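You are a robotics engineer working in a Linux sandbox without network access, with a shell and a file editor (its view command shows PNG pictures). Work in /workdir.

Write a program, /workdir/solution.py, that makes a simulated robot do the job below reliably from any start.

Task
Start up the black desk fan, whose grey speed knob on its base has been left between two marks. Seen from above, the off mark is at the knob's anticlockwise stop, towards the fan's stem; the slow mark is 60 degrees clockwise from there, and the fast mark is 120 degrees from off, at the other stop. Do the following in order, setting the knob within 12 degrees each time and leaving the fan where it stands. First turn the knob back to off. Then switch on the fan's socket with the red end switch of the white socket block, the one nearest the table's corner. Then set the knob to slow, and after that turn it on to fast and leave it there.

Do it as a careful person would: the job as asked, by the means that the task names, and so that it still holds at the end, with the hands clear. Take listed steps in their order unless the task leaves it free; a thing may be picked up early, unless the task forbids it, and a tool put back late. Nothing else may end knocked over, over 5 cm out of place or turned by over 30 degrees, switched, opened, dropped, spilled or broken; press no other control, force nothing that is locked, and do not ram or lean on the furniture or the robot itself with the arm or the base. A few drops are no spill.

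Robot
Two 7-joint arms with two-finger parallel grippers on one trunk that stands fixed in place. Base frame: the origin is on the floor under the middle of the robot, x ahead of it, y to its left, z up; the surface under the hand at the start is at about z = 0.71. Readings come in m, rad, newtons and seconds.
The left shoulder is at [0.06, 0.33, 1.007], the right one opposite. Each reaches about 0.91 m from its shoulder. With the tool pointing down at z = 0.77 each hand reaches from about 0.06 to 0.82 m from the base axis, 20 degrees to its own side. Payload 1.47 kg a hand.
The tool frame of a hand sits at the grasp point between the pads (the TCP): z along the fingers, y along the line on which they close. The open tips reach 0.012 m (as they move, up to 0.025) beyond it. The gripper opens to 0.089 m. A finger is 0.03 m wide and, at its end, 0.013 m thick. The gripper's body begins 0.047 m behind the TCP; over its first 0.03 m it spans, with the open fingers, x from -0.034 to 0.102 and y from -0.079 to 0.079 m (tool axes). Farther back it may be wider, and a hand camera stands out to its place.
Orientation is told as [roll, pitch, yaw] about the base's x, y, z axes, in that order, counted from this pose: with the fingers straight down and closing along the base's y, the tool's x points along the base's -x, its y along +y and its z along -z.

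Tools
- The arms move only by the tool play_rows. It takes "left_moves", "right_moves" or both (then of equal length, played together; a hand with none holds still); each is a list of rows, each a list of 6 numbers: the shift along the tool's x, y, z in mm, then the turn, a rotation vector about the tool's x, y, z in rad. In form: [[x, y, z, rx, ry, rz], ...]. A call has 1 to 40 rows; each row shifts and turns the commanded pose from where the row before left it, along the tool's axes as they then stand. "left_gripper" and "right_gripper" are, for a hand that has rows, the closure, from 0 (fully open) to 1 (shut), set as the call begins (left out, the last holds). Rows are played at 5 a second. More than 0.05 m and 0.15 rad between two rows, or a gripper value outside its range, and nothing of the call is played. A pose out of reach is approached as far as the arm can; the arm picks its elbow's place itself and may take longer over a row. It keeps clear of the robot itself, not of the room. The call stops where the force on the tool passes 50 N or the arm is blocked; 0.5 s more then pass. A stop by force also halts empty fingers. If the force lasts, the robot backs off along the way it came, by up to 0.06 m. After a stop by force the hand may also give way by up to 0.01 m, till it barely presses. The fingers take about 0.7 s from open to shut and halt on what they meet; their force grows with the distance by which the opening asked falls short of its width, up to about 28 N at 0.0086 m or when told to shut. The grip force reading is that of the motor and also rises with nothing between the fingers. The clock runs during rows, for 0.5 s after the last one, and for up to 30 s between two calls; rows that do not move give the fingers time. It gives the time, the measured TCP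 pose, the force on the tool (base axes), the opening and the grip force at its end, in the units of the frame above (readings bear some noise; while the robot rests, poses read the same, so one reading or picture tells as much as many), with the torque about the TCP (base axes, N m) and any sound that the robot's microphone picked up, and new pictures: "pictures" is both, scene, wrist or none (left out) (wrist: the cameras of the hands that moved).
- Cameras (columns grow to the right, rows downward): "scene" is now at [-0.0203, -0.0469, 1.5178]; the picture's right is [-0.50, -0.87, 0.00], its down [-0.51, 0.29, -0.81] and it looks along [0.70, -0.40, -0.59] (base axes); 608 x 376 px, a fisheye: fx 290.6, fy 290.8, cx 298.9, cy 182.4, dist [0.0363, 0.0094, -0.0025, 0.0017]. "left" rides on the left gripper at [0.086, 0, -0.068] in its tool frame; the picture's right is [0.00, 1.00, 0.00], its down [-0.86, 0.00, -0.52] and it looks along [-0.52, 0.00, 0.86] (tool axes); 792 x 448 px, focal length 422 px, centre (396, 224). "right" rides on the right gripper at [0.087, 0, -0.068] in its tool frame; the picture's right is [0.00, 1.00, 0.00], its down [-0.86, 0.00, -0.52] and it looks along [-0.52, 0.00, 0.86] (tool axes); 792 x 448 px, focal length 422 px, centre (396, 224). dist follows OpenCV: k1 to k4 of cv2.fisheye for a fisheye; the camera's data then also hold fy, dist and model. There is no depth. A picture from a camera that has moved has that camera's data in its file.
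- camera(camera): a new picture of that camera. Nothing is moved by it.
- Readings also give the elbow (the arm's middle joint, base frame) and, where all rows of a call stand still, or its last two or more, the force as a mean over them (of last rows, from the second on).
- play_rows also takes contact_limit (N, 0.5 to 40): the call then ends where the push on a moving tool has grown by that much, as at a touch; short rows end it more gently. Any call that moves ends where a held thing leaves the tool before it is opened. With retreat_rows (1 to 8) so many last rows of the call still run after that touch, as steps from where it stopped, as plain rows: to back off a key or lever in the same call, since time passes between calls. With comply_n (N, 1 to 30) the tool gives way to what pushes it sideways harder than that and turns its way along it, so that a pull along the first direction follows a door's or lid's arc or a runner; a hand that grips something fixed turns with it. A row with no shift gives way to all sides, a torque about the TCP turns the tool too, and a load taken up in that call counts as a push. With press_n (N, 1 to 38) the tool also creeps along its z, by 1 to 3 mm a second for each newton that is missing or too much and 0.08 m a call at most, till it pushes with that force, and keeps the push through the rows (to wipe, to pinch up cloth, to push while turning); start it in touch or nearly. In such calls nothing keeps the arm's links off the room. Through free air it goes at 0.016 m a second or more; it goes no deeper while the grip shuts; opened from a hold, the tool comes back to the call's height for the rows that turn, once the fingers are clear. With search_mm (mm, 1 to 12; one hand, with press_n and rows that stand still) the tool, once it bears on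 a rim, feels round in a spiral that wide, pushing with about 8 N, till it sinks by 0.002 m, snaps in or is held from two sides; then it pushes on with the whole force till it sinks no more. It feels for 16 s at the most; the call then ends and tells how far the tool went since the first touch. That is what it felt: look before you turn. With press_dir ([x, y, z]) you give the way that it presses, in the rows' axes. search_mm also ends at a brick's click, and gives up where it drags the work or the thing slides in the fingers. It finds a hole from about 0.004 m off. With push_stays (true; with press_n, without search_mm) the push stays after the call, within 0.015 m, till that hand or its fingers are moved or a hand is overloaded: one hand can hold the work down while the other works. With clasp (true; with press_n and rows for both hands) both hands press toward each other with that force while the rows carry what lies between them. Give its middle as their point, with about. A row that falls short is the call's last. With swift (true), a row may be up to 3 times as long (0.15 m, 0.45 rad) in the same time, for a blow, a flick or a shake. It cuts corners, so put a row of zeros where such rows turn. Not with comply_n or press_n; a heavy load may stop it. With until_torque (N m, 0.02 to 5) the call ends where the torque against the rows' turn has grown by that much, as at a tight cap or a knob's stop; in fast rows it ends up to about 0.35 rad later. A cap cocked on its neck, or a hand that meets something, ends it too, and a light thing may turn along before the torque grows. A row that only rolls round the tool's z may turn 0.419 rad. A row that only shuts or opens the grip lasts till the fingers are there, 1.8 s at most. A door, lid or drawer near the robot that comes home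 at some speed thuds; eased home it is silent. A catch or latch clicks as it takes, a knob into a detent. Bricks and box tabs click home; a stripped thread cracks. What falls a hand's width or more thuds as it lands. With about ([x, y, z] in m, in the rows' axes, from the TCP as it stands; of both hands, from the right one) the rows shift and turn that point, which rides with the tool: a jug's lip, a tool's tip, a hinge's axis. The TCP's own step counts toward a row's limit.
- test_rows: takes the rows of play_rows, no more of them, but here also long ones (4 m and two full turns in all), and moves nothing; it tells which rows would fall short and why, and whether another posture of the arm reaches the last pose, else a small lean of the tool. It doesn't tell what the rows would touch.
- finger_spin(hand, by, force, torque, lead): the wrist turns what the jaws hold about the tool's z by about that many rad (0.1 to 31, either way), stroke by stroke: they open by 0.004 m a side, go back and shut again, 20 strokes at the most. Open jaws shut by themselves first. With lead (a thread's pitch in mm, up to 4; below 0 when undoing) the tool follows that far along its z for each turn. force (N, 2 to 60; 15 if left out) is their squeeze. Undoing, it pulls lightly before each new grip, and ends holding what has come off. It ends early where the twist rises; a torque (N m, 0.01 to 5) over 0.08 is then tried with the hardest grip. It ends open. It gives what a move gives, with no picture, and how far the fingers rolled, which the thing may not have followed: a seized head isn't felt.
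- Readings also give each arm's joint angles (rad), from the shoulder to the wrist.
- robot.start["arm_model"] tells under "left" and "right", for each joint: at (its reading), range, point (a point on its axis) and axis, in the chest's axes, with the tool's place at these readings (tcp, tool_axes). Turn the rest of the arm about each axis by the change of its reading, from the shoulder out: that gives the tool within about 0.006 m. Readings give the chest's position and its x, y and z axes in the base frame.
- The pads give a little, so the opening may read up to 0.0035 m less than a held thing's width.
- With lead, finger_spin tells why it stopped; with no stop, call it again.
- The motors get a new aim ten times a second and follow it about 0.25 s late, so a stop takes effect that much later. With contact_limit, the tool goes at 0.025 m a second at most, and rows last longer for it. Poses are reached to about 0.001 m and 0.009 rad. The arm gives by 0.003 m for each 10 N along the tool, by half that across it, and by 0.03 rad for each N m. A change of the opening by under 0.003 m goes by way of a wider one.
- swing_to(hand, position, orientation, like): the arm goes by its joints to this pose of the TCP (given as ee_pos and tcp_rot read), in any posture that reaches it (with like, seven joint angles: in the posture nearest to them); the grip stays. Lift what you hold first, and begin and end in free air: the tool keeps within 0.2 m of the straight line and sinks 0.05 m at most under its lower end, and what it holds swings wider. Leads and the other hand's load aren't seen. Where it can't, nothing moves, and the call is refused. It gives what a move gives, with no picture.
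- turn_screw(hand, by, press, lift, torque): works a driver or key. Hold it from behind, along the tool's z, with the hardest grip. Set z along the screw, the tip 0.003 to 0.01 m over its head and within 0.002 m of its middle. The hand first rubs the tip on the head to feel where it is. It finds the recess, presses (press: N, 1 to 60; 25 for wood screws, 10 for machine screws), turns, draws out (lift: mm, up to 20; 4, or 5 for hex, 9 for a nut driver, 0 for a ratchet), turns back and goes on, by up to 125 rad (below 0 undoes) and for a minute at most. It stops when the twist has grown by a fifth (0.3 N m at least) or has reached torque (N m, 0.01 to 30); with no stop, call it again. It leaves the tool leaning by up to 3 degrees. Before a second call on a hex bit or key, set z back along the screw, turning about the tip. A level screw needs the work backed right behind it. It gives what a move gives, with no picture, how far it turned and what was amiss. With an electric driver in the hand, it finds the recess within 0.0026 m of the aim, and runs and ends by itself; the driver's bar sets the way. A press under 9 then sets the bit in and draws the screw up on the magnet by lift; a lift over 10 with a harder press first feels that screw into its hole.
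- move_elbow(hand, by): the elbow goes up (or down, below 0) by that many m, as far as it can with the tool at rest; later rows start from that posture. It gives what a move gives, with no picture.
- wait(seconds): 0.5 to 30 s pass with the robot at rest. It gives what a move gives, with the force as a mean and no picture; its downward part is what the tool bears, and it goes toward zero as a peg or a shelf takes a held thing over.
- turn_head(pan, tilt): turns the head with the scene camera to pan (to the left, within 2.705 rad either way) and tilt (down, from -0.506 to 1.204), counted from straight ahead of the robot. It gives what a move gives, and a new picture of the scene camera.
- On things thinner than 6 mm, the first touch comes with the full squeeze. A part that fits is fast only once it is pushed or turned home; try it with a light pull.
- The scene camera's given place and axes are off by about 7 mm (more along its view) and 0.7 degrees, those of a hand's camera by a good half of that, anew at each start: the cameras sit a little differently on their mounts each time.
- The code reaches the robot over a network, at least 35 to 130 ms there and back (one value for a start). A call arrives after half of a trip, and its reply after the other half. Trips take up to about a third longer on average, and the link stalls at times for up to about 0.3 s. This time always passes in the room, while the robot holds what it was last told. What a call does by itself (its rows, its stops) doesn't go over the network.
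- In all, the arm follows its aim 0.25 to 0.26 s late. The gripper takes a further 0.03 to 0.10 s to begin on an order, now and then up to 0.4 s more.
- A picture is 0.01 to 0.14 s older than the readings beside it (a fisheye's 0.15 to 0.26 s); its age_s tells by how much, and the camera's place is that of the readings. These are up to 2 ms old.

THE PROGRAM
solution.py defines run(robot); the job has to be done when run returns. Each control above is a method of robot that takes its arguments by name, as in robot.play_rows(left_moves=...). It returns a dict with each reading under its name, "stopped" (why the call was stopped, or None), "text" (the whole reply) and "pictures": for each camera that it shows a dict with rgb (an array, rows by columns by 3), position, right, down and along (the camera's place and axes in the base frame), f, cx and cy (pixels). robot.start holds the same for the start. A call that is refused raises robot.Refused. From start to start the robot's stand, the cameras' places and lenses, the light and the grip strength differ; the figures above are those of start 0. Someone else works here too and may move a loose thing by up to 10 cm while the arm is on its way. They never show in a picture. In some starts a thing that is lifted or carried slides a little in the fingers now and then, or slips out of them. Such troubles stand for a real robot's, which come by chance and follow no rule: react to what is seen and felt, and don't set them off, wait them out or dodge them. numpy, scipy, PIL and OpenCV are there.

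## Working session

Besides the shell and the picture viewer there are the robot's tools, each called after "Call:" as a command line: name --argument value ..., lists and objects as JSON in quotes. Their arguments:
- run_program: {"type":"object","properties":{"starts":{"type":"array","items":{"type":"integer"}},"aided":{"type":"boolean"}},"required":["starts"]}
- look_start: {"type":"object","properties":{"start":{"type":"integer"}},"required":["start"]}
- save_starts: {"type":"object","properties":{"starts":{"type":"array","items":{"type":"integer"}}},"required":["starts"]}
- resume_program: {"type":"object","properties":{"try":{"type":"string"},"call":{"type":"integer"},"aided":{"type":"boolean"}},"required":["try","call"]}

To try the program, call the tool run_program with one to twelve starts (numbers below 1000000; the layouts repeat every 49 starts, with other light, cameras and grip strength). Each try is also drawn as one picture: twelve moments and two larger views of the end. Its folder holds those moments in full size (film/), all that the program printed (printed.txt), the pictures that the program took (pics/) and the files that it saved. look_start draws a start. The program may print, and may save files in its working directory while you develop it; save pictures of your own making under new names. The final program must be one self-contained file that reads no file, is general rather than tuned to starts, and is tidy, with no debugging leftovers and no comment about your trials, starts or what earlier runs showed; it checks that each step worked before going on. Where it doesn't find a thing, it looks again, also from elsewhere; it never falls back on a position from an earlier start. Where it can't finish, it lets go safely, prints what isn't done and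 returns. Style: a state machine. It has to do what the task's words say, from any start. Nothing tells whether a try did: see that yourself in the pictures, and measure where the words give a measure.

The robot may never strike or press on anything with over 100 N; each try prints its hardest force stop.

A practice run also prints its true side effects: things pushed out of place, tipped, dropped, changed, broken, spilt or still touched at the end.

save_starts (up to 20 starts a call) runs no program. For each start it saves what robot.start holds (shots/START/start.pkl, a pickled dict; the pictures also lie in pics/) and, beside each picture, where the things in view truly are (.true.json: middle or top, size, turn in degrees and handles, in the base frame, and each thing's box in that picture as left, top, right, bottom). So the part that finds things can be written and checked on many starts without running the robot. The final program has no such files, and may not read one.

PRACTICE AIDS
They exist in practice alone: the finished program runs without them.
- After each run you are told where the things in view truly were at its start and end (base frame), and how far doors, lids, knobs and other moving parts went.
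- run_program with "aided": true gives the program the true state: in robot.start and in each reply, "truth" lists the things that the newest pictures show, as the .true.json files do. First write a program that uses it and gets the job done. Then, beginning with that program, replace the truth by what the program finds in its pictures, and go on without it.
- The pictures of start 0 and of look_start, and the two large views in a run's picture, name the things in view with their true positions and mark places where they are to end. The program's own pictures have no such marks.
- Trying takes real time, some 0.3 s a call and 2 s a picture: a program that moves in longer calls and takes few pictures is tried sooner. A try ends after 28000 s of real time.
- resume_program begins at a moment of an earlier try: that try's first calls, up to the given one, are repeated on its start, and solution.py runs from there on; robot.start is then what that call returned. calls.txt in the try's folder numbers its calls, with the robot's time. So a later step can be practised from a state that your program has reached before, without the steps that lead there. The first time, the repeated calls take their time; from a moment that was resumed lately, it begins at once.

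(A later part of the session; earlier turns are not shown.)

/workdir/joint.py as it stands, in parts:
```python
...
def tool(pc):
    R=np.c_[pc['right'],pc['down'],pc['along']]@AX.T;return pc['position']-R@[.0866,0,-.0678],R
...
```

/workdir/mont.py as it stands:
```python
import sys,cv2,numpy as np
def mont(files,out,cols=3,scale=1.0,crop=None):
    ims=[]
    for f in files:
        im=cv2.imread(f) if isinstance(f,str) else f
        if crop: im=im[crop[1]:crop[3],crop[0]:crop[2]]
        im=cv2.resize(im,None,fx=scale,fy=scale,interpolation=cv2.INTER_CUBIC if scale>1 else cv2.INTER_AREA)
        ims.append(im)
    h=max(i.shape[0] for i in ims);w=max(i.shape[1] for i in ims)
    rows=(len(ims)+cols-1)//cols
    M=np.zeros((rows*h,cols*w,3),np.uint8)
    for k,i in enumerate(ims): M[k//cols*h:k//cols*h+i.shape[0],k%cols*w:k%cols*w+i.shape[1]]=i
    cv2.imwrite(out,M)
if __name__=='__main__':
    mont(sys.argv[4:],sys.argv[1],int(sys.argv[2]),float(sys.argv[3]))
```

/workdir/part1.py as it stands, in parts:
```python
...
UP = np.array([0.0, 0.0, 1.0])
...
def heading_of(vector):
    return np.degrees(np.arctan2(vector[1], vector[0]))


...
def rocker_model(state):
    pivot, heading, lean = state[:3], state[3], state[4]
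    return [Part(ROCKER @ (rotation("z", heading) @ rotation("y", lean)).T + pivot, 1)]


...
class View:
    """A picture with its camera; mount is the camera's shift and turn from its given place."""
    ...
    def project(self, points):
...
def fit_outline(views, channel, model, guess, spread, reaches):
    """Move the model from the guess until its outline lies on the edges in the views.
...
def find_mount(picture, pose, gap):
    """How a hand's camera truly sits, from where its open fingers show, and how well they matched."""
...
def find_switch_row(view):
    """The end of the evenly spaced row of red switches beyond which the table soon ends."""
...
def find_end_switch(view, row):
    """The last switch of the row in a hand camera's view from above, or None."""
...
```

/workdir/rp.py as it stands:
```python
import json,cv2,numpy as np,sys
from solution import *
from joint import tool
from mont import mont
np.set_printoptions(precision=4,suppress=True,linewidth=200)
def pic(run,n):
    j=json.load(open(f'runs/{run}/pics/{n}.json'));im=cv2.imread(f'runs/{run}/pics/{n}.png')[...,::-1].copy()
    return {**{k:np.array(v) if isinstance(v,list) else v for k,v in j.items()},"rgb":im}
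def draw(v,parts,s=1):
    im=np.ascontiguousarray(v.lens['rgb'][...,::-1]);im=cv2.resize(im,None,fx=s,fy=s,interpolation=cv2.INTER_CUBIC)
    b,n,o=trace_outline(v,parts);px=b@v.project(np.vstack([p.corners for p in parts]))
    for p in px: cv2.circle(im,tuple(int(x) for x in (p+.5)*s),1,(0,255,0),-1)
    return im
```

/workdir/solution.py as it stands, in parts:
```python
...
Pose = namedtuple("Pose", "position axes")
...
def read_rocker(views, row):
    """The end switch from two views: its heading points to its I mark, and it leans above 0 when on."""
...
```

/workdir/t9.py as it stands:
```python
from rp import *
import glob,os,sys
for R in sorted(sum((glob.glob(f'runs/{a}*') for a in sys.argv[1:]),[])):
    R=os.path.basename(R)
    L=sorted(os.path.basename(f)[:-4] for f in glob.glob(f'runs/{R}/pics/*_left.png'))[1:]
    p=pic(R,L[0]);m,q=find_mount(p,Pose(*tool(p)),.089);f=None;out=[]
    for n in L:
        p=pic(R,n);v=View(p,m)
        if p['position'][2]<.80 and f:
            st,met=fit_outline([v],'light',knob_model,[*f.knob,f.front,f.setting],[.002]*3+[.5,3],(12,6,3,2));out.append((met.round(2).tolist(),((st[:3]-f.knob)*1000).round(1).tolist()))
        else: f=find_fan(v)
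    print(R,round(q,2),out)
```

Call:
run_program --starts '[2011,2012,2013,2014,2015,31416,31417,777001,777002,777003]'

```text
start 2011: the program ran to its end; ended at 189 s after 79 calls; force stops 0; side effects: none; picture: runs/015_start2011/film.png
truly, at the start (base frame, m): desk fan speed dial middle [0.73, 0.006, 0.757], turned to 30.0 degrees (shut 0.0, open 120.0); fourth socket switch middle [0.295, 0.0, 0.75], turned to -10.0 degrees (shut -10.0, open 10.0); glue gun plug middle [0.365, -0.18, 0.758], turned 90.0 degrees; laptop adapter plug middle [0.365, -0.09, 0.758], turned 90.0 degrees; desk fan plug middle [0.365, 0.0, 0.758], turned 90.0 degrees; desk fan vanes middle [0.73, -0.023, 0.975], turned to 0.3 degrees (shut 0.0, open 180.0); soldering iron plug middle [0.365, -0.27, 0.758], turned 90.0 degrees; desk fan cord middle [0.573, -0.08, 0.749]; second socket switch middle [0.295, -0.18, 0.75], turned to -10.0 degrees (shut -10.0, open 10.0); third socket switch middle [0.295, -0.09, 0.75], turned to -10.0 degrees (shut -10.0, open 10.0); first socket switch middle [0.295, -0.27, 0.75], turned to -10.0 degrees (shut -10.0, open 10.0); desk fan middle [0.73, -0.065, 0.909], turned 180.0 degrees
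truly, at the end (base frame, m): desk fan speed dial middle [0.729, 0.005, 0.757], turned to 120.0 degrees (shut 0.0, open 120.0); fourth socket switch middle [0.293, 0.0, 0.75], turned to 10.0 degrees (shut -10.0, open 10.0); soldering iron plug middle [0.365, -0.27, 0.758], turned 90.0 degrees; first socket switch middle [0.295, -0.27, 0.75], turned to -10.0 degrees (shut -10.0, open 10.0); glue gun plug middle [0.365, -0.18, 0.758], turned 90.0 degrees; second socket switch middle [0.295, -0.18, 0.75], turned to -10.0 degrees (shut -10.0, open 10.0); laptop adapter plug middle [0.365, -0.09, 0.758], turned 90.0 degrees; solder reel middle [0.55, -0.5, 0.724], turned 90.0 degrees; third socket switch middle [0.295, -0.09, 0.75], turned to -10.0 degrees (shut -10.0, open 10.0); glue gun cord middle [0.406, -0.596, 0.717]; laptop adapter cord middle [0.615, -0.522, 0.717]; desk fan cord middle [0.573, -0.08, 0.75]
truly, parts that move: desk fan speed dial turns from 0 (shut) to 120 (open) degrees: 30 at the start, 0.1 to 120 on the way, 120 at the end; fourth socket switch turns from -10 (shut) to 10 (open) degrees: -10 at the start, -10 to 10 on the way, 10 at the end; desk fan vanes turns from 0 (shut) to 180 (open) degrees: 0.3 at the start, 0.3 to 179191 on the way, 179191 at the end; second socket switch turns from -10 (shut) to 10 (open) degrees: -10 at the start, -10 to -10 on the way, -10 at the end; third socket switch turns from -10 (shut) to 10 (open) degrees: -10 at the start, -10 to -10 on the way, -10 at the end; first socket switch turns from -10 (shut) to 10 (open) degrees: -10 at the start, -10 to -10 on the way, -10 at the end
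Done: turn the knob to off (it reads 0 degrees)
Done: switch on the fan's socket (its I end is down)
Done: set the knob to slow (it reads 60 degrees)
Done: turn the knob on to fast (it reads 118 degrees)

start 2012: the program ran to its end; ended at 184 s after 82 calls; force stops 0; side effects: none; picture: runs/015_start2012/film.png
truly, at the start (base frame, m): desk fan speed dial middle [0.83, 0.006, 0.757], turned to 30.0 degrees (shut 0.0, open 120.0); fourth socket switch middle [0.395, 0.0, 0.75], turned to -10.0 degrees (shut -10.0, open 10.0); glue gun plug middle [0.465, -0.18, 0.758], turned 90.0 degrees; soldering iron plug middle [0.465, -0.27, 0.758], turned 90.0 degrees; second socket switch middle [0.395, -0.18, 0.75], turned to -10.0 degrees (shut -10.0, open 10.0); first socket switch middle [0.395, -0.27, 0.75], turned to -10.0 degrees (shut -10.0, open 10.0); laptop adapter plug middle [0.465, -0.09, 0.758], turned 90.0 degrees; third socket switch middle [0.395, -0.09, 0.75], turned to -10.0 degrees (shut -10.0, open 10.0); desk fan plug middle [0.465, 0.0, 0.758], turned 90.0 degrees; desk fan cord middle [0.673, -0.08, 0.749]
truly, at the end (base frame, m): desk fan speed dial middle [0.83, 0.006, 0.757], turned to 120.0 degrees (shut 0.0, open 120.0); fourth socket switch middle [0.393, 0.0, 0.75], turned to 10.0 degrees (shut -10.0, open 10.0); soldering iron plug middle [0.465, -0.27, 0.758], turned 90.0 degrees; first socket switch middle [0.395, -0.27, 0.75], turned to -10.0 degrees (shut -10.0, open 10.0); glue gun plug middle [0.465, -0.18, 0.758], turned 90.0 degrees; second socket switch middle [0.395, -0.18, 0.75], turned to -10.0 degrees (shut -10.0, open 10.0); laptop adapter plug middle [0.465, -0.09, 0.758], turned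 90.0 degrees; third socket switch middle [0.395, -0.09, 0.75], turned to -10.0 degrees (shut -10.0, open 10.0); glue gun cord middle [0.506, -0.596, 0.717]; solder reel middle [0.65, -0.5, 0.724], turned 90.0 degrees
truly, parts that move: desk fan speed dial turns from 0 (shut) to 120 (open) degrees: 30 at the start, 0 to 120 on the way, 120 at the end; fourth socket switch turns from -10 (shut) to 10 (open) degrees: -10 at the start, -10 to 10 on the way, 10 at the end; second socket switch turns from -10 (shut) to 10 (open) degrees: -10 at the start, -10 to -10 on the way, -10 at the end; first socket switch turns from -10 (shut) to 10 (open) degrees: -10 at the start, -10 to -10 on the way, -10 at the end; third socket switch turns from -10 (shut) to 10 (open) degrees: -10 at the start, -10 to -10 on the way, -10 at the end; desk fan vanes turns from 0 (shut) to 180 (open) degrees: 0.3 at the start, 0.3 to 175756 on the way, 175756 at the end
Done: turn the knob to off (it reads 1 degrees)
Done: switch on the fan's socket (its I end is down)
Done: set the knob to slow (it reads 60 degrees)
Done: turn the knob on to fast (it reads 118 degrees)

start 2013: the program ran to its end; ended at 207 s after 97 calls; force stops 0; side effects: none; picture: runs/015_start2013/film.png
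truly, at the start (base frame, m): desk fan speed dial middle [0.78, 0.006, 0.757], turned to 30.0 degrees (shut 0.0, open 120.0); fourth socket switch middle [0.345, 0.0, 0.75], turned to -10.0 degrees (shut -10.0, open 10.0); glue gun plug middle [0.415, -0.18, 0.758], turned 90.0 degrees; laptop adapter plug middle [0.415, -0.09, 0.758], turned 90.0 degrees; soldering iron plug middle [0.415, -0.27, 0.758], turned 90.0 degrees; second socket switch middle [0.345, -0.18, 0.75], turned to -10.0 degrees (shut -10.0, open 10.0); third socket switch middle [0.345, -0.09, 0.75], turned to -10.0 degrees (shut -10.0, open 10.0); desk fan plug middle [0.415, 0.0, 0.758], turned 90.0 degrees; first socket switch middle [0.345, -0.27, 0.75], turned to -10.0 degrees (shut -10.0, open 10.0); desk fan cord middle [0.623, -0.08, 0.749]; desk fan vanes middle [0.78, -0.023, 0.975], turned to 0.3 degrees (shut 0.0, open 180.0); desk fan middle [0.78, -0.065, 0.909], turned 180.0 degrees
truly, at the end (base frame, m): desk fan speed dial middle [0.779, 0.006, 0.757], turned to 120.0 degrees (shut 0.0, open 120.0); fourth socket switch middle [0.343, 0.0, 0.75], turned to 10.0 degrees (shut -10.0, open 10.0); soldering iron plug middle [0.415, -0.27, 0.758], turned 90.0 degrees; first socket switch middle [0.345, -0.27, 0.75], turned to -10.0 degrees (shut -10.0, open 10.0); glue gun plug middle [0.415, -0.18, 0.758], turned 90.0 degrees; second socket switch middle [0.345, -0.18, 0.75], turned to -10.0 degrees (shut -10.0, open 10.0); laptop adapter plug middle [0.415, -0.09, 0.758], turned 90.0 degrees; third socket switch middle [0.345, -0.09, 0.75], turned to -10.0 degrees (shut -10.0, open 10.0); solder reel middle [0.6, -0.5, 0.724], turned 90.0 degrees; glue gun cord middle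 [0.456, -0.596, 0.717]
truly, parts that move: desk fan speed dial turns from 0 (shut) to 120 (open) degrees: 30 at the start, 0.1 to 120 on the way, 120 at the end; fourth socket switch turns from -10 (shut) to 10 (open) degrees: -10 at the start, -10 to 10 on the way, 10 at the end; second socket switch turns from -10 (shut) to 10 (open) degrees: -10 at the start, -10 to -10 on the way, -10 at the end; third socket switch turns from -10 (shut) to 10 (open) degrees: -10 at the start, -10 to -10 on the way, -10 at the end; first socket switch turns from -10 (shut) to 10 (open) degrees: -10 at the start, -10 to -10 on the way, -10 at the end; desk fan vanes turns from 0 (shut) to 180 (open) degrees: 0.3 at the start, 0.3 to 174849 on the way, 174849 at the end
Done: turn the knob to off (it reads 0 degrees)
Done: switch on the fan's socket (its I end is down)
Done: set the knob to slow (it reads 59 degrees)
Done: turn the knob on to fast (it reads 118 degrees)

start 2014: the program ran to its end; ended at 185 s after 79 calls; force stops 0; side effects: none; picture: runs/015_start2014/film.png
truly, at the start (base frame, m): desk fan speed dial middle [0.78, 0.055, 0.757], turned to 30.0 degrees (shut 0.0, open 120.0); fourth socket switch middle [0.345, 0.05, 0.75], turned to -10.0 degrees (shut -10.0, open 10.0); glue gun plug middle [0.415, -0.13, 0.758], turned 90.0 degrees; soldering iron plug middle [0.415, -0.22, 0.758], turned 90.0 degrees; laptop adapter plug middle [0.415, -0.04, 0.758], turned 90.0 degrees; second socket switch middle [0.345, -0.13, 0.75], turned to -10.0 degrees (shut -10.0, open 10.0); first socket switch middle [0.345, -0.22, 0.75], turned to -10.0 degrees (shut -10.0, open 10.0); third socket switch middle [0.345, -0.04, 0.75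], turned to -10.0 degrees (shut -10.0, open 10.0); desk fan plug middle [0.415, 0.05, 0.758], turned 90.0 degrees; desk fan cord middle [0.623, -0.03, 0.749]; desk fan vanes middle [0.78, 0.027, 0.975], turned to 0.3 degrees (shut 0.0, open 180.0); desk fan middle [0.78, -0.015, 0.909], turned 180.0 degrees
truly, at the end (base frame, m): desk fan speed dial middle [0.78, 0.055, 0.757], turned to 120.0 degrees (shut 0.0, open 120.0); fourth socket switch middle [0.343, 0.05, 0.75], turned to 10.0 degrees (shut -10.0, open 10.0); soldering iron plug middle [0.415, -0.22, 0.758], turned 90.0 degrees; first socket switch middle [0.345, -0.22, 0.75], turned to -10.0 degrees (shut -10.0, open 10.0); glue gun plug middle [0.415, -0.13, 0.758], turned 90.0 degrees; second socket switch middle [0.345, -0.13, 0.75], turned to -10.0 degrees (shut -10.0, open 10.0); glue gun cord middle [0.456, -0.547, 0.717]; solder reel middle [0.6, -0.45, 0.724], turned 90.0 degrees; desk fan plug middle [0.415, 0.05, 0.758], turned 90.0 degrees; laptop adapter plug middle [0.415, -0.04, 0.758], turned 90.0 degrees; third socket switch middle [0.345, -0.04, 0.75], turned to -10.0 degrees (shut -10.0, open 10.0); laptop adapter cord middle [0.665, -0.472, 0.717]
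truly, parts that move: desk fan speed dial turns from 0 (shut) to 120 (open) degrees: 30 at the start, -0 to 120 on the way, 120 at the end; fourth socket switch turns from -10 (shut) to 10 (open) degrees: -10 at the start, -10 to 10 on the way, 10 at the end; second socket switch turns from -10 (shut) to 10 (open) degrees: -10 at the start, -10 to -10 on the way, -10 at the end; first socket switch turns from -10 (shut) to 10 (open) degrees: -10 at the start, -10 to -10 on the way, -10 at the end; third socket switch turns from -10 (shut) to 10 (open) degrees: -10 at the start, -10 to -10 on the way, -10 at the end; desk fan vanes turns from 0 (shut) to 180 (open) degrees: 0.3 at the start, 0.3 to 180182 on the way, 180182 at the end
Done: turn the knob to off (it reads -1 degrees)
Done: switch on the fan's socket (its I end is down)
Done: set the knob to slow (it reads 59 degrees)
Done: turn the knob on to fast (it reads 118 degrees)

start 2015: the program ran to its end; ended at 187 s after 79 calls; force stops 0; side effects: none; picture: runs/015_start2015/film.png
truly, at the start (base frame, m): desk fan speed dial middle [0.78, -0.044, 0.757], turned to 30.0 degrees (shut 0.0, open 120.0); fourth socket switch middle [0.345, -0.05, 0.75], turned to -10.0 degrees (shut -10.0, open 10.0); glue gun plug middle [0.415, -0.23, 0.758], turned 90.0 degrees; soldering iron plug middle [0.415, -0.32, 0.758], turned 90.0 degrees; laptop adapter plug middle [0.415, -0.14, 0.758], turned 90.0 degrees; second socket switch middle [0.345, -0.23, 0.75], turned to -10.0 degrees (shut -10.0, open 10.0); first socket switch middle [0.345, -0.32, 0.75], turned to -10.0 degrees (shut -10.0, open 10.0); third socket switch middle [0.345, -0.14, 0.75], turned to -10.0 degrees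 (shut -10.0, open 10.0); desk fan plug middle [0.415, -0.05, 0.758], turned 90.0 degrees; desk fan cord middle [0.623, -0.13, 0.749]; desk fan vanes middle [0.78, -0.073, 0.975], turned to 0.3 degrees (shut 0.0, open 180.0)
truly, at the end (base frame, m): desk fan speed dial middle [0.78, -0.044, 0.757], turned to 119.9 degrees (shut 0.0, open 120.0); fourth socket switch middle [0.343, -0.05, 0.75], turned to 10.0 degrees (shut -10.0, open 10.0); soldering iron plug middle [0.415, -0.32, 0.758], turned 90.0 degrees; first socket switch middle [0.345, -0.32, 0.75], turned to -10.0 degrees (shut -10.0, open 10.0); glue gun plug middle [0.415, -0.23, 0.758], turned 90.0 degrees; second socket switch middle [0.345, -0.23, 0.75], turned to -10.0 degrees (shut -10.0, open 10.0); laptop adapter plug middle [0.415, -0.14, 0.758], turned 90.0 degrees; third socket switch middle [0.345, -0.14, 0.75], turned to -10.0 degrees (shut -10.0, open 10.0); desk fan plug middle [0.415, -0.05, 0.758], turned 90.0 degrees; solder reel middle [0.6, -0.55, 0.724], turned 90.0 degrees; desk fan cord middle [0.623, -0.13, 0.749]
truly, parts that move: desk fan speed dial turns from 0 (shut) to 120 (open) degrees: 30 at the start, -0 to 119.9 on the way, 119.9 at the end; fourth socket switch turns from -10 (shut) to 10 (open) degrees: -10 at the start, -10 to 10 on the way, 10 at the end; second socket switch turns from -10 (shut) to 10 (open) degrees: -10 at the start, -10 to -10 on the way, -10 at the end; first socket switch turns from -10 (shut) to 10 (open) degrees: -10 at the start, -10 to -10 on the way, -10 at the end; third socket switch turns from -10 (shut) to 10 (open) degrees: -10 at the start, -10 to -10 on the way, -10 at the end; desk fan vanes turns from 0 (shut) to 180 (open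) degrees: 0.3 at the start, 0.3 to 182009 on the way, 182009 at the end
Done: turn the knob to off (it reads 0 degrees)
Done: switch on the fan's socket (its I end is down)
Done: set the knob to slow (it reads 60 degrees)
Done: turn the knob on to fast (it reads 118 degrees)

start 31416: the program ran to its end; ended at 179 s after 79 calls; force stops 0; side effects: none; picture: runs/015_start31416/film.png
truly, at the start (base frame, m): desk fan speed dial middle [0.73, 0.006, 0.757], turned to 30.0 degrees (shut 0.0, open 120.0); fourth socket switch middle [0.295, 0.0, 0.75], turned to -10.0 degrees (shut -10.0, open 10.0); laptop adapter plug middle [0.365, -0.09, 0.758], turned 90.0 degrees; glue gun plug middle [0.365, -0.18, 0.758], turned 90.0 degrees; desk fan plug middle [0.365, 0.0, 0.758], turned 90.0 degrees; third socket switch middle [0.295, -0.09, 0.75], turned to -10.0 degrees (shut -10.0, open 10.0); second socket switch middle [0.295, -0.18, 0.75], turned to -10.0 degrees (shut -10.0, open 10.0); soldering iron plug middle [0.365, -0.27, 0.758], turned 90.0 degrees; first socket switch middle [0.295, -0.27, 0.75], turned to -10.0 degrees (shut -10.0, open 10.0); desk fan vanes middle [0.73, -0.023, 0.975], turned to 0.3 degrees (shut 0.0, open 180.0); desk fan cord middle [0.573, -0.08, 0.749]; desk fan middle [0.73, -0.065, 0.909], turned 180.0 degrees
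truly, at the end (base frame, m): desk fan speed dial middle [0.73, 0.006, 0.757], turned to 119.9 degrees (shut 0.0, open 120.0); fourth socket switch middle [0.293, 0.0, 0.75], turned to 10.0 degrees (shut -10.0, open 10.0); soldering iron plug middle [0.365, -0.27, 0.758], turned 90.0 degrees; first socket switch middle [0.295, -0.27, 0.75], turned to -10.0 degrees (shut -10.0, open 10.0); glue gun plug middle [0.365, -0.18, 0.758], turned 90.0 degrees; second socket switch middle [0.295, -0.18, 0.75], turned to -10.0 degrees (shut -10.0, open 10.0); laptop adapter plug middle [0.365, -0.09, 0.758], turned 90.0 degrees; solder reel middle [0.55, -0.5, 0.724], turned 90.0 degrees; third socket switch middle [0.295, -0.09, 0.75], turned to -10.0 degrees (shut -10.0, open 10.0); glue gun cord middle [0.406, -0.596, 0.717]; laptop adapter cord middle [0.615, -0.522, 0.717]; desk fan cord middle [0.573, -0.08, 0.749]; desk fan plug middle [0.365, 0.0, 0.758], turned 90.0 degrees
truly, parts that move: desk fan speed dial turns from 0 (shut) to 120 (open) degrees: 30 at the start, 0.5 to 119.9 on the way, 119.9 at the end; fourth socket switch turns from -10 (shut) to 10 (open) degrees: -10 at the start, -10 to 10 on the way, 10 at the end; third socket switch turns from -10 (shut) to 10 (open) degrees: -10 at the start, -10 to -10 on the way, -10 at the end; second socket switch turns from -10 (shut) to 10 (open) degrees: -10 at the start, -10 to -10 on the way, -10 at the end; first socket switch turns from -10 (shut) to 10 (open) degrees: -10 at the start, -10 to -10 on the way, -10 at the end; desk fan vanes turns from 0 (shut) to 180 (open) degrees: 0.3 at the start, 0.3 to 173356 on the way, 173356 at the end
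Done: turn the knob to off (it reads 1 degrees)
Done: switch on the fan's socket (its I end is down)
Done: set the knob to slow (it reads 60 degrees)
Done: turn the knob on to fast (it reads 119 degrees)

start 31417: the program ran to its end; ended at 179 s after 82 calls; force stops 0; side effects: none; picture: runs/015_start31417/film.png
truly, at the start (base frame, m): desk fan speed dial middle [0.83, 0.006, 0.757], turned to 30.0 degrees (shut 0.0, open 120.0); fourth socket switch middle [0.395, 0.0, 0.75], turned to -10.0 degrees (shut -10.0, open 10.0); glue gun plug middle [0.465, -0.18, 0.758], turned 90.0 degrees; soldering iron plug middle [0.465, -0.27, 0.758], turned 90.0 degrees; second socket switch middle [0.395, -0.18, 0.75], turned to -10.0 degrees (shut -10.0, open 10.0); laptop adapter plug middle [0.465, -0.09, 0.758], turned 90.0 degrees; first socket switch middle [0.395, -0.27, 0.75], turned to -10.0 degrees (shut -10.0, open 10.0); third socket switch middle [0.395, -0.09, 0.75], turned to -10.0 degrees (shut -10.0, open 10.0); desk fan plug middle [0.465, 0.0, 0.758], turned 90.0 degrees; desk fan cord middle [0.673, -0.08, 0.749]
truly, at the end (base frame, m): desk fan speed dial middle [0.829, 0.005, 0.757], turned to 120.0 degrees (shut 0.0, open 120.0); fourth socket switch middle [0.393, 0.0, 0.75], turned to 10.0 degrees (shut -10.0, open 10.0); soldering iron plug middle [0.465, -0.27, 0.758], turned 90.0 degrees; first socket switch middle [0.395, -0.27, 0.75], turned to -10.0 degrees (shut -10.0, open 10.0); glue gun plug middle [0.465, -0.18, 0.758], turned 90.0 degrees; second socket switch middle [0.395, -0.18, 0.75], turned to -10.0 degrees (shut -10.0, open 10.0); laptop adapter plug middle [0.465, -0.09, 0.758], turned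 90.0 degrees; third socket switch middle [0.395, -0.09, 0.75], turned to -10.0 degrees (shut -10.0, open 10.0); glue gun cord middle [0.506, -0.596, 0.717]; solder reel middle [0.65, -0.5, 0.724], turned 90.0 degrees
truly, parts that move: desk fan speed dial turns from 0 (shut) to 120 (open) degrees: 30 at the start, 0 to 120 on the way, 120 at the end; fourth socket switch turns from -10 (shut) to 10 (open) degrees: -10 at the start, -10 to 10 on the way, 10 at the end; second socket switch turns from -10 (shut) to 10 (open) degrees: -10 at the start, -10 to -10 on the way, -10 at the end; first socket switch turns from -10 (shut) to 10 (open) degrees: -10 at the start, -10 to -10 on the way, -10 at the end; third socket switch turns from -10 (shut) to 10 (open) degrees: -10 at the start, -10 to -10 on the way, -10 at the end; desk fan vanes turns from 0 (shut) to 180 (open) degrees: 0.3 at the start, 0.3 to 182194 on the way, 182194 at the end
Done: turn the knob to off (it reads 0 degrees)
Done: switch on the fan's socket (its I end is down)
Done: set the knob to slow (it reads 61 degrees)
Done: turn the knob on to fast (it reads 119 degrees)

start 777001: the program ran to its end; ended at 186 s after 82 calls; force stops 0; side effects: none; picture: runs/015_start777001/film.png
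truly, at the start (base frame, m): desk fan speed dial middle [0.83, 0.006, 0.757], turned to 30.0 degrees (shut 0.0, open 120.0); fourth socket switch middle [0.395, 0.0, 0.75], turned to -10.0 degrees (shut -10.0, open 10.0); glue gun plug middle [0.465, -0.18, 0.758], turned 90.0 degrees; soldering iron plug middle [0.465, -0.27, 0.758], turned 90.0 degrees; second socket switch middle [0.395, -0.18, 0.75], turned to -10.0 degrees (shut -10.0, open 10.0); laptop adapter plug middle [0.465, -0.09, 0.758], turned 90.0 degrees; first socket switch middle [0.395, -0.27, 0.75], turned to -10.0 degrees (shut -10.0, open 10.0); third socket switch middle [0.395, -0.09, 0.75], turned to -10.0 degrees (shut -10.0, open 10.0); desk fan plug middle [0.465, 0.0, 0.758], turned 90.0 degrees; desk fan cord middle [0.673, -0.08, 0.749]
truly, at the end (base frame, m): desk fan speed dial middle [0.83, 0.005, 0.757], turned to 120.0 degrees (shut 0.0, open 120.0); fourth socket switch middle [0.393, 0.0, 0.75], turned to 10.0 degrees (shut -10.0, open 10.0); soldering iron plug middle [0.465, -0.27, 0.758], turned 90.0 degrees; first socket switch middle [0.395, -0.27, 0.75], turned to -10.0 degrees (shut -10.0, open 10.0); glue gun plug middle [0.465, -0.18, 0.758], turned 90.0 degrees; second socket switch middle [0.395, -0.18, 0.75], turned to -10.0 degrees (shut -10.0, open 10.0); laptop adapter plug middle [0.465, -0.09, 0.758], turned 90.0 degrees; third socket switch middle [0.395, -0.09, 0.75], turned to -10.0 degrees (shut -10.0, open 10.0); glue gun cord middle [0.506, -0.596, 0.717]; solder reel middle [0.65, -0.5, 0.724], turned 90.0 degrees
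truly, parts that move: desk fan speed dial turns from 0 (shut) to 120 (open) degrees: 30 at the start, 0 to 120 on the way, 120 at the end; fourth socket switch turns from -10 (shut) to 10 (open) degrees: -10 at the start, -10 to 10 on the way, 10 at the end; second socket switch turns from -10 (shut) to 10 (open) degrees: -10 at the start, -10 to -10 on the way, -10 at the end; first socket switch turns from -10 (shut) to 10 (open) degrees: -10 at the start, -10 to -10 on the way, -10 at the end; third socket switch turns from -10 (shut) to 10 (open) degrees: -10 at the start, -10 to -10 on the way, -10 at the end; desk fan vanes turns from 0 (shut) to 180 (open) degrees: 0.3 at the start, 0.3 to 172602 on the way, 172602 at the end
Done: turn the knob to off (it reads 0 degrees)
Done: switch on the fan's socket (its I end is down)
Done: set the knob to slow (it reads 60 degrees)
Done: turn the knob on to fast (it reads 117 degrees)

start 777002: the program ran to its end; ended at 179 s after 79 calls; force stops 0; side effects: none; picture: runs/015_start777002/film.png
truly, at the start (base frame, m): desk fan speed dial middle [0.78, 0.006, 0.757], turned to 30.0 degrees (shut 0.0, open 120.0); fourth socket switch middle [0.345, 0.0, 0.75], turned to -10.0 degrees (shut -10.0, open 10.0); glue gun plug middle [0.415, -0.18, 0.758], turned 90.0 degrees; soldering iron plug middle [0.415, -0.27, 0.758], turned 90.0 degrees; laptop adapter plug middle [0.415, -0.09, 0.758], turned 90.0 degrees; second socket switch middle [0.345, -0.18, 0.75], turned to -10.0 degrees (shut -10.0, open 10.0); first socket switch middle [0.345, -0.27, 0.75], turned to -10.0 degrees (shut -10.0, open 10.0); third socket switch middle [0.345, -0.09, 0.75], turned to -10.0 degrees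 (shut -10.0, open 10.0); desk fan plug middle [0.415, 0.0, 0.758], turned 90.0 degrees; desk fan cord middle [0.623, -0.08, 0.749]; desk fan vanes middle [0.78, -0.023, 0.975], turned to 0.3 degrees (shut 0.0, open 180.0); desk fan middle [0.78, -0.065, 0.909], turned 180.0 degrees
truly, at the end (base frame, m): desk fan speed dial middle [0.78, 0.006, 0.757], turned to 119.8 degrees (shut 0.0, open 120.0); fourth socket switch middle [0.343, 0.0, 0.75], turned to 10.0 degrees (shut -10.0, open 10.0); soldering iron plug middle [0.415, -0.27, 0.758], turned 90.0 degrees; first socket switch middle [0.345, -0.27, 0.75], turned to -10.0 degrees (shut -10.0, open 10.0); glue gun plug middle [0.415, -0.18, 0.758], turned 90.0 degrees; second socket switch middle [0.345, -0.18, 0.75], turned to -10.0 degrees (shut -10.0, open 10.0); laptop adapter plug middle [0.415, -0.09, 0.758], turned 90.0 degrees; third socket switch middle [0.345, -0.09, 0.75], turned to -10.0 degrees (shut -10.0, open 10.0); solder reel middle [0.6, -0.5, 0.724], turned 90.0 degrees; glue gun cord middle [0.456, -0.596, 0.717]
truly, parts that move: desk fan speed dial turns from 0 (shut) to 120 (open) degrees: 30 at the start, 0 to 119.8 on the way, 119.8 at the end; fourth socket switch turns from -10 (shut) to 10 (open) degrees: -10 at the start, -10 to 10 on the way, 10 at the end; second socket switch turns from -10 (shut) to 10 (open) degrees: -10 at the start, -10 to -10 on the way, -10 at the end; first socket switch turns from -10 (shut) to 10 (open) degrees: -10 at the start, -10 to -10 on the way, -10 at the end; third socket switch turns from -10 (shut) to 10 (open) degrees: -10 at the start, -10 to -10 on the way, -10 at the end; desk fan vanes turns from 0 (shut) to 180 (open) degrees: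 0.3 at the start, 0.3 to 173140 on the way, 173140 at the end
Done: turn the knob to off (it reads 0 degrees)
Done: switch on the fan's socket (its I end is down)
Done: set the knob to slow (it reads 60 degrees)
Done: turn the knob on to fast (it reads 118 degrees)

start 777003: the program ran to its end; ended at 185 s after 79 calls; force stops 0; side effects: none; picture: runs/015_start777003/film.png
truly, at the start (base frame, m): desk fan speed dial middle [0.78, 0.056, 0.757], turned to 30.0 degrees (shut 0.0, open 120.0); fourth socket switch middle [0.345, 0.05, 0.75], turned to -10.0 degrees (shut -10.0, open 10.0); soldering iron plug middle [0.415, -0.22, 0.758], turned 90.0 degrees; glue gun plug middle [0.415, -0.13, 0.758], turned 90.0 degrees; laptop adapter plug middle [0.415, -0.04, 0.758], turned 90.0 degrees; first socket switch middle [0.345, -0.22, 0.75], turned to -10.0 degrees (shut -10.0, open 10.0); second socket switch middle [0.345, -0.13, 0.75], turned to -10.0 degrees (shut -10.0, open 10.0); desk fan plug middle [0.415, 0.05, 0.758], turned 90.0 degrees; third socket switch middle [0.345, -0.04, 0.75], turned to -10.0 degrees (shut -10.0, open 10.0); desk fan cord middle [0.623, -0.03, 0.749]; desk fan vanes middle [0.78, 0.027, 0.975], turned to 0.3 degrees (shut 0.0, open 180.0); desk fan middle [0.78, -0.015, 0.909], turned 180.0 degrees; solder reel middle [0.6, -0.45, 0.724], turned 90.0 degrees; parts bin middle [0.82, -0.19, 0.772], turned 90.0 degrees
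truly, at the end (base frame, m): desk fan speed dial middle [0.78, 0.056, 0.757], turned to 120.0 degrees (shut 0.0, open 120.0); fourth socket switch middle [0.343, 0.05, 0.75], turned to 10.0 degrees (shut -10.0, open 10.0); soldering iron plug middle [0.415, -0.22, 0.758], turned 90.0 degrees; first socket switch middle [0.345, -0.22, 0.75], turned to -10.0 degrees (shut -10.0, open 10.0); glue gun plug middle [0.415, -0.13, 0.758], turned 90.0 degrees; second socket switch middle [0.345, -0.13, 0.75], turned to -10.0 degrees (shut -10.0, open 10.0); glue gun cord middle [0.456, -0.546, 0.717]; solder reel middle [0.6, -0.45, 0.724], turned 90.0 degrees; desk fan plug middle [0.415, 0.05, 0.758], turned 90.0 degrees; laptop adapter plug middle [0.415, -0.04, 0.758], turned 90.0 degrees; third socket switch middle [0.345, -0.04, 0.75], turned to -10.0 degrees (shut -10.0, open 10.0); laptop adapter cord middle [0.665, -0.472, 0.717]
truly, parts that move: desk fan speed dial turns from 0 (shut) to 120 (open) degrees: 30 at the start, -0 to 120 on the way, 120 at the end; fourth socket switch turns from -10 (shut) to 10 (open) degrees: -10 at the start, -10 to 10 on the way, 10 at the end; first socket switch turns from -10 (shut) to 10 (open) degrees: -10 at the start, -10 to -10 on the way, -10 at the end; second socket switch turns from -10 (shut) to 10 (open) degrees: -10 at the start, -10 to -10 on the way, -10 at the end; third socket switch turns from -10 (shut) to 10 (open) degrees: -10 at the start, -10 to -10 on the way, -10 at the end; desk fan vanes turns from 0 (shut) to 180 (open) degrees: 0.3 at the start, 0.3 to 181056 on the way, 181056 at the end
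Done: turn the knob to off (it reads 1 degrees)
Done: switch on the fan's socket (its I end is down)
Done: set the knob to slow (it reads 59 degrees)
Done: turn the knob on to fast (it reads 119 degrees)
```

```bash
cd /workdir && paste <(cat runs/015_start2013/calls.txt) <(cat runs/015_start777002/calls.txt) | head -100; ls runs/015_start2013/pics | grep png | tr '\n' ' '; echo; python3 t9.py 015
```

```text
1 1.6 s play_rows	1 1.8 s play_rows
2 3.7 s play_rows	2 3.5 s play_rows
3 5.0 s turn_head	3 4.7 s turn_head
4 9.8 s play_rows	4 9.1 s play_rows
5 20.5 s play_rows	5 20.0 s play_rows
6 21.2 s play_rows	6 20.7 s play_rows
7 30.5 s play_rows	7 29.9 s play_rows
8 31.2 s play_rows	8 30.6 s play_rows
9 32.2 s test_rows	9 31.8 s test_rows
10 35.8 s play_rows	10 35.6 s play_rows
11 40.0 s play_rows	11 39.8 s play_rows
12 40.7 s play_rows	12 40.5 s play_rows
13 43.4 s play_rows	13 43.2 s play_rows
14 45.1 s play_rows	14 45.1 s play_rows
15 46.8 s play_rows	15 46.9 s play_rows
16 47.8 s play_rows	16 47.8 s play_rows
17 49.3 s play_rows	17 49.4 s play_rows
18 51.5 s play_rows	18 51.3 s play_rows
19 53.2 s play_rows	19 53.1 s play_rows
20 54.2 s play_rows	20 54.5 s play_rows
21 60.3 s play_rows	21 60.6 s play_rows
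22 63.0 s play_rows	22 63.3 s play_rows
23 63.8 s play_rows	23 64.1 s play_rows
24 68.2 s play_rows	24 68.2 s play_rows
25 68.9 s play_rows	25 68.9 s play_rows
26 71.9 s play_rows	26 71.9 s play_rows
27 72.6 s play_rows	27 72.6 s play_rows
28 74.2 s play_rows	28 74.2 s play_rows
29 78.7 s play_rows	29 79.1 s play_rows
30 79.6 s play_rows	30 80.0 s play_rows
31 80.9 s play_rows	31 81.2 s play_rows
32 81.6 s play_rows	32 81.9 s play_rows
33 83.4 s play_rows	33 83.6 s play_rows
34 84.2 s play_rows	34 84.4 s play_rows
35 86.2 s play_rows	35 88.0 s play_rows
36 91.1 s play_rows	36 88.8 s play_rows
37 92.0 s play_rows	37 89.5 s play_rows
38 93.2 s play_rows	38 90.8 s test_rows
39 93.9 s play_rows	39 93.5 s play_rows
40 95.6 s play_rows	40 97.6 s play_rows
41 96.3 s play_rows	41 98.3 s play_rows
42 97.4 s play_rows	42 101.0 s play_rows
43 102.5 s play_rows	43 102.7 s play_rows
44 103.6 s play_rows	44 104.8 s play_rows
45 104.8 s play_rows	45 105.8 s play_rows
46 105.5 s play_rows	46 107.9 s play_rows
47 107.2 s play_rows	47 109.7 s play_rows
48 108.0 s play_rows	48 111.8 s play_rows
49 109.8 s play_rows	49 112.8 s play_rows
50 110.5 s play_rows	50 114.8 s play_rows
51 112.1 s play_rows	51 116.8 s play_rows
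52 112.9 s play_rows	52 119.0 s play_rows
53 116.3 s play_rows	53 120.1 s play_rows
54 117.1 s play_rows	54 126.3 s play_rows
55 117.8 s play_rows	55 130.1 s play_rows
56 118.9 s test_rows	56 130.8 s play_rows
57 121.4 s play_rows	57 132.9 s play_rows
58 125.7 s play_rows	58 133.7 s play_rows
59 126.4 s play_rows	59 135.0 s test_rows
60 129.1 s play_rows	60 137.6 s play_rows
61 130.8 s play_rows	61 141.8 s play_rows
62 133.0 s play_rows	62 142.5 s play_rows
63 134.1 s play_rows	63 145.1 s play_rows
64 136.1 s play_rows	64 146.9 s play_rows
65 137.8 s play_rows	65 149.0 s play_rows
66 139.9 s play_rows	66 150.0 s play_rows
67 140.9 s play_rows	67 151.9 s play_rows
68 142.8 s play_rows	68 153.7 s play_rows
69 144.6 s play_rows	69 155.8 s play_rows
70 146.7 s play_rows	70 156.8 s play_rows
71 147.7 s play_rows	71 158.7 s play_rows
72 153.8 s play_rows	72 160.5 s play_rows
73 157.6 s play_rows	73 162.6 s play_rows
74 158.4 s play_rows	74 163.6 s play_rows
75 159.9 s play_rows	75 169.7 s play_rows
76 160.7 s play_rows	76 173.4 s play_rows
77 161.8 s test_rows	77 174.1 s play_rows
78 164.2 s play_rows	78 178.6 s play_rows
79 168.4 s play_rows	79 179.3 s play_rows
80 169.1 s play_rows	
81 171.7 s play_rows	
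82 173.5 s play_rows	
83 175.8 s play_rows	
84 176.8 s play_rows	
85 178.7 s play_rows	
86 180.4 s play_rows	
87 182.8 s play_rows	
88 183.8 s play_rows	
89 186.1 s play_rows	
90 187.8 s play_rows	
91 190.2 s play_rows	
92 191.3 s play_rows	
93 197.6 s play_rows	
94 201.2 s play_rows	
95 201.9 s play_rows	
96 206.4 s play_rows	
97 207.1 s play_rows	
000_left.png 000_right.png 000_scene.png 003_scene.png 007_left.png 010_left.png 015_left.png 029_left.png 032_right.png 034_right.png 041_right.png 043_right.png 050_right.png 052_right.png 059_right.png 061_right.png 064_right.png 066_right.png 070_left.png 075_left.png 093_left.png 095_left.png 100_left.png 118_left.png 
015_start2011 0.95 [([0.99, 0.95], [-0.0, 0.6, -0.4]), ([0.87, 0.88], [-0.1, 0.1, -0.7]), ([0.84, 0.82], [-0.3, 0.2, -0.4])]
015_start2012 0.87 [([1.0, 0.96], [-0.5, -1.4, 0.8]), ([0.84, 0.85], [-0.4, -1.3, 1.2]), ([0.81, 0.84], [-0.1, -1.2, 1.0])]
015_start2013 0.93 [([0.98, 0.97], [0.6, 0.8, 0.7]), ([0.88, 0.91], [0.5, 0.4, 0.2]), ([0.88, 0.92], [-0.0, 0.6, 0.7])]
015_start2014 0.82 [([1.0, 0.97], [-0.3, -0.3, 0.6]), ([0.82, 0.87], [-0.3, -0.5, 0.6]), ([0.77, 0.86], [0.2, -0.3, 1.0])]
015_start2015 0.96 [([0.99, 0.97], [-0.1, -1.7, 0.0]), ([0.86, 0.9], [0.2, -1.3, -0.3]), ([0.85, 0.86], [0.1, -1.0, 0.1])]
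015_start31416 0.93 [([1.0, 0.97], [0.6, -0.5, 0.7]), ([0.88, 0.82], [0.6, -0.6, 0.6]), ([0.87, 0.85], [0.4, -0.7, 0.6])]
015_start31417 0.92 [([1.0, 0.95], [0.1, 0.2, -0.2]), ([0.81, 0.85], [0.3, -0.4, -0.7]), ([0.79, 0.89], [0.4, 0.2, 0.1])]
015_start777001 0.89 [([0.99, 0.95], [0.1, 1.0, -0.5]), ([0.83, 0.85], [0.0, 1.2, -0.7]), ([0.81, 0.88], [0.0, 1.1, -0.4])]
015_start777002 0.94 [([0.99, 0.97], [0.4, -0.1, -0.9]), ([0.86, 0.81], [0.4, -0.3, -0.6]), ([0.85, 0.92], [-0.2, 0.1, -0.3])]
015_start777003 0.93 [([0.97, 0.95], [-0.0, -0.8, 1.2]), ([0.85, 0.77], [0.4, -0.9, 1.2]), ([0.9, 0.91], [0.0, 0.0, 1.1])]
```

View /workdir/runs/015_start2013/film.png

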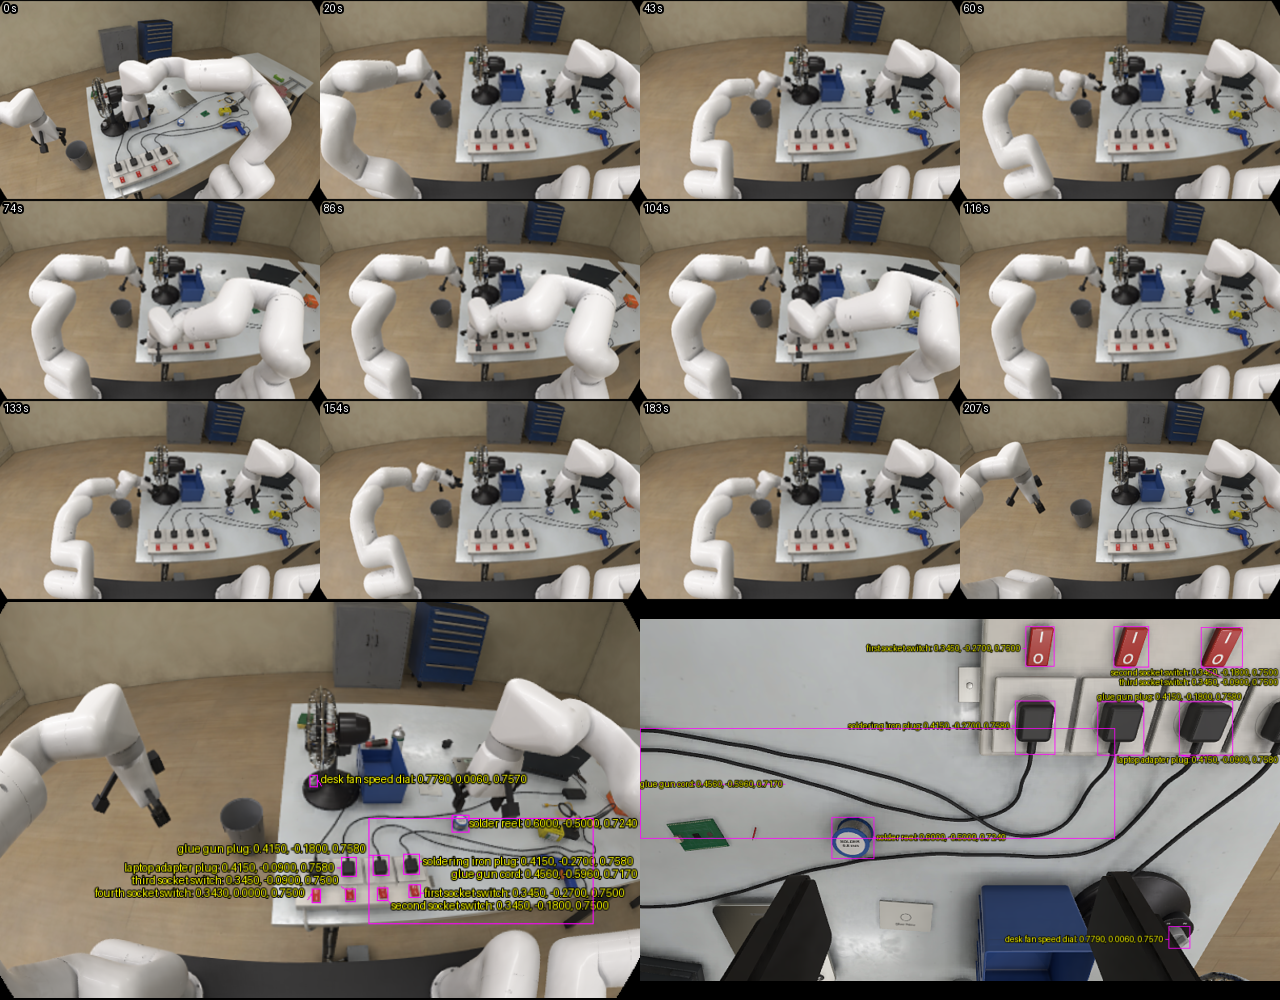

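```bash
cd /workdir && cat > t11.py <<'E'
from rp import *
import glob,os,sys
def go(R,show=False):
    L=sorted(os.path.basename(f)[:-4] for f in glob.glob(f'runs/{R}/pics/*_right.png'))[1:]
    row=find_switch_row(View(pic(R,'003_scene')))
    p=pic(R,L[0]);m,q=find_mount(p,Pose(*tool(p)),.089);ims=[];print(R,'mount',m.round(4),round(q,2))
    for a,b in zip(L[::2],L[1::2]):
        V=[View(pic(R,a),m),View(pic(R,b),m)];row=find_end_switch(V[0],row)
        out=[]
        for lean in (-10,10):
            st,met=fit_outline(V,'red',rocker_model,[*(row.end-.004*UP),heading_of(row.outward)+90,lean],[.005,.005,.005,3,10],(20,10,5,3,2,2));out.append((st,met))
        print('  ',a,[(s.round(4).tolist(),round(float(k[0]),2)) for s,k in out],'->',(lambda r:r and (round(r.heading),round(r.lean,1)))(read_rocker(V,row)))
        st=max(out,key=lambda o:o[1][0])[0];col=[]
        for v in V:
            im=draw(v,rocker_model(st),3);c=(v.project(st[:3])*3).astype(int);col.append(cv2.copyMakeBorder(im,300,300,300,300,0)[c[1]+300-190:c[1]+300+190,c[0]+300-150:c[0]+300+150])
        ims.append(np.vstack(col))
    if show: cv2.imwrite('o_sw.png',np.hstack(ims))
if __name__=='__main__':
    for i,R in enumerate(sys.argv[1:]): go(os.path.basename(R),i==0)
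E
python3 t11.py 015_start2013
```

```text
015_start2013 mount [ 0.0001 -0.0028  0.0017  0.0001  0.0006  0.0018] 0.82
   032_right [([0.3444, -0.0008, 0.7461, 180.631, -9.1928], 0.69), ([0.3444, -0.0008, 0.7461, 180.6672, -9.1231], 0.69)] -> (181, np.float64(-9.1))
   041_right [([0.3435, 0.0005, 0.7478, 180.7448, 7.5868], 0.66), ([0.3435, 0.0005, 0.7479, 180.7376, 7.6683], 0.66)] -> (361, np.float64(-7.6))
   050_right [([0.3447, -0.0008, 0.7456, 180.5291, -8.9242], 0.7), ([0.3447, -0.0008, 0.7456, 180.7276, -8.9283], 0.69)] -> (181, np.float64(-8.9))
   059_right [([0.3434, 0.0004, 0.7477, 180.7167, 8.2954], 0.66), ([0.3435, 0.0004, 0.7477, 180.725, 8.4785], 0.66)] -> None
   064_right [([0.3438, -0.0005, 0.7475, 180.4263, 7.3309], 0.95), ([0.3438, -0.0006, 0.7475, 180.3795, 7.4361], 0.94)] -> (180, np.float64(7.3))
```

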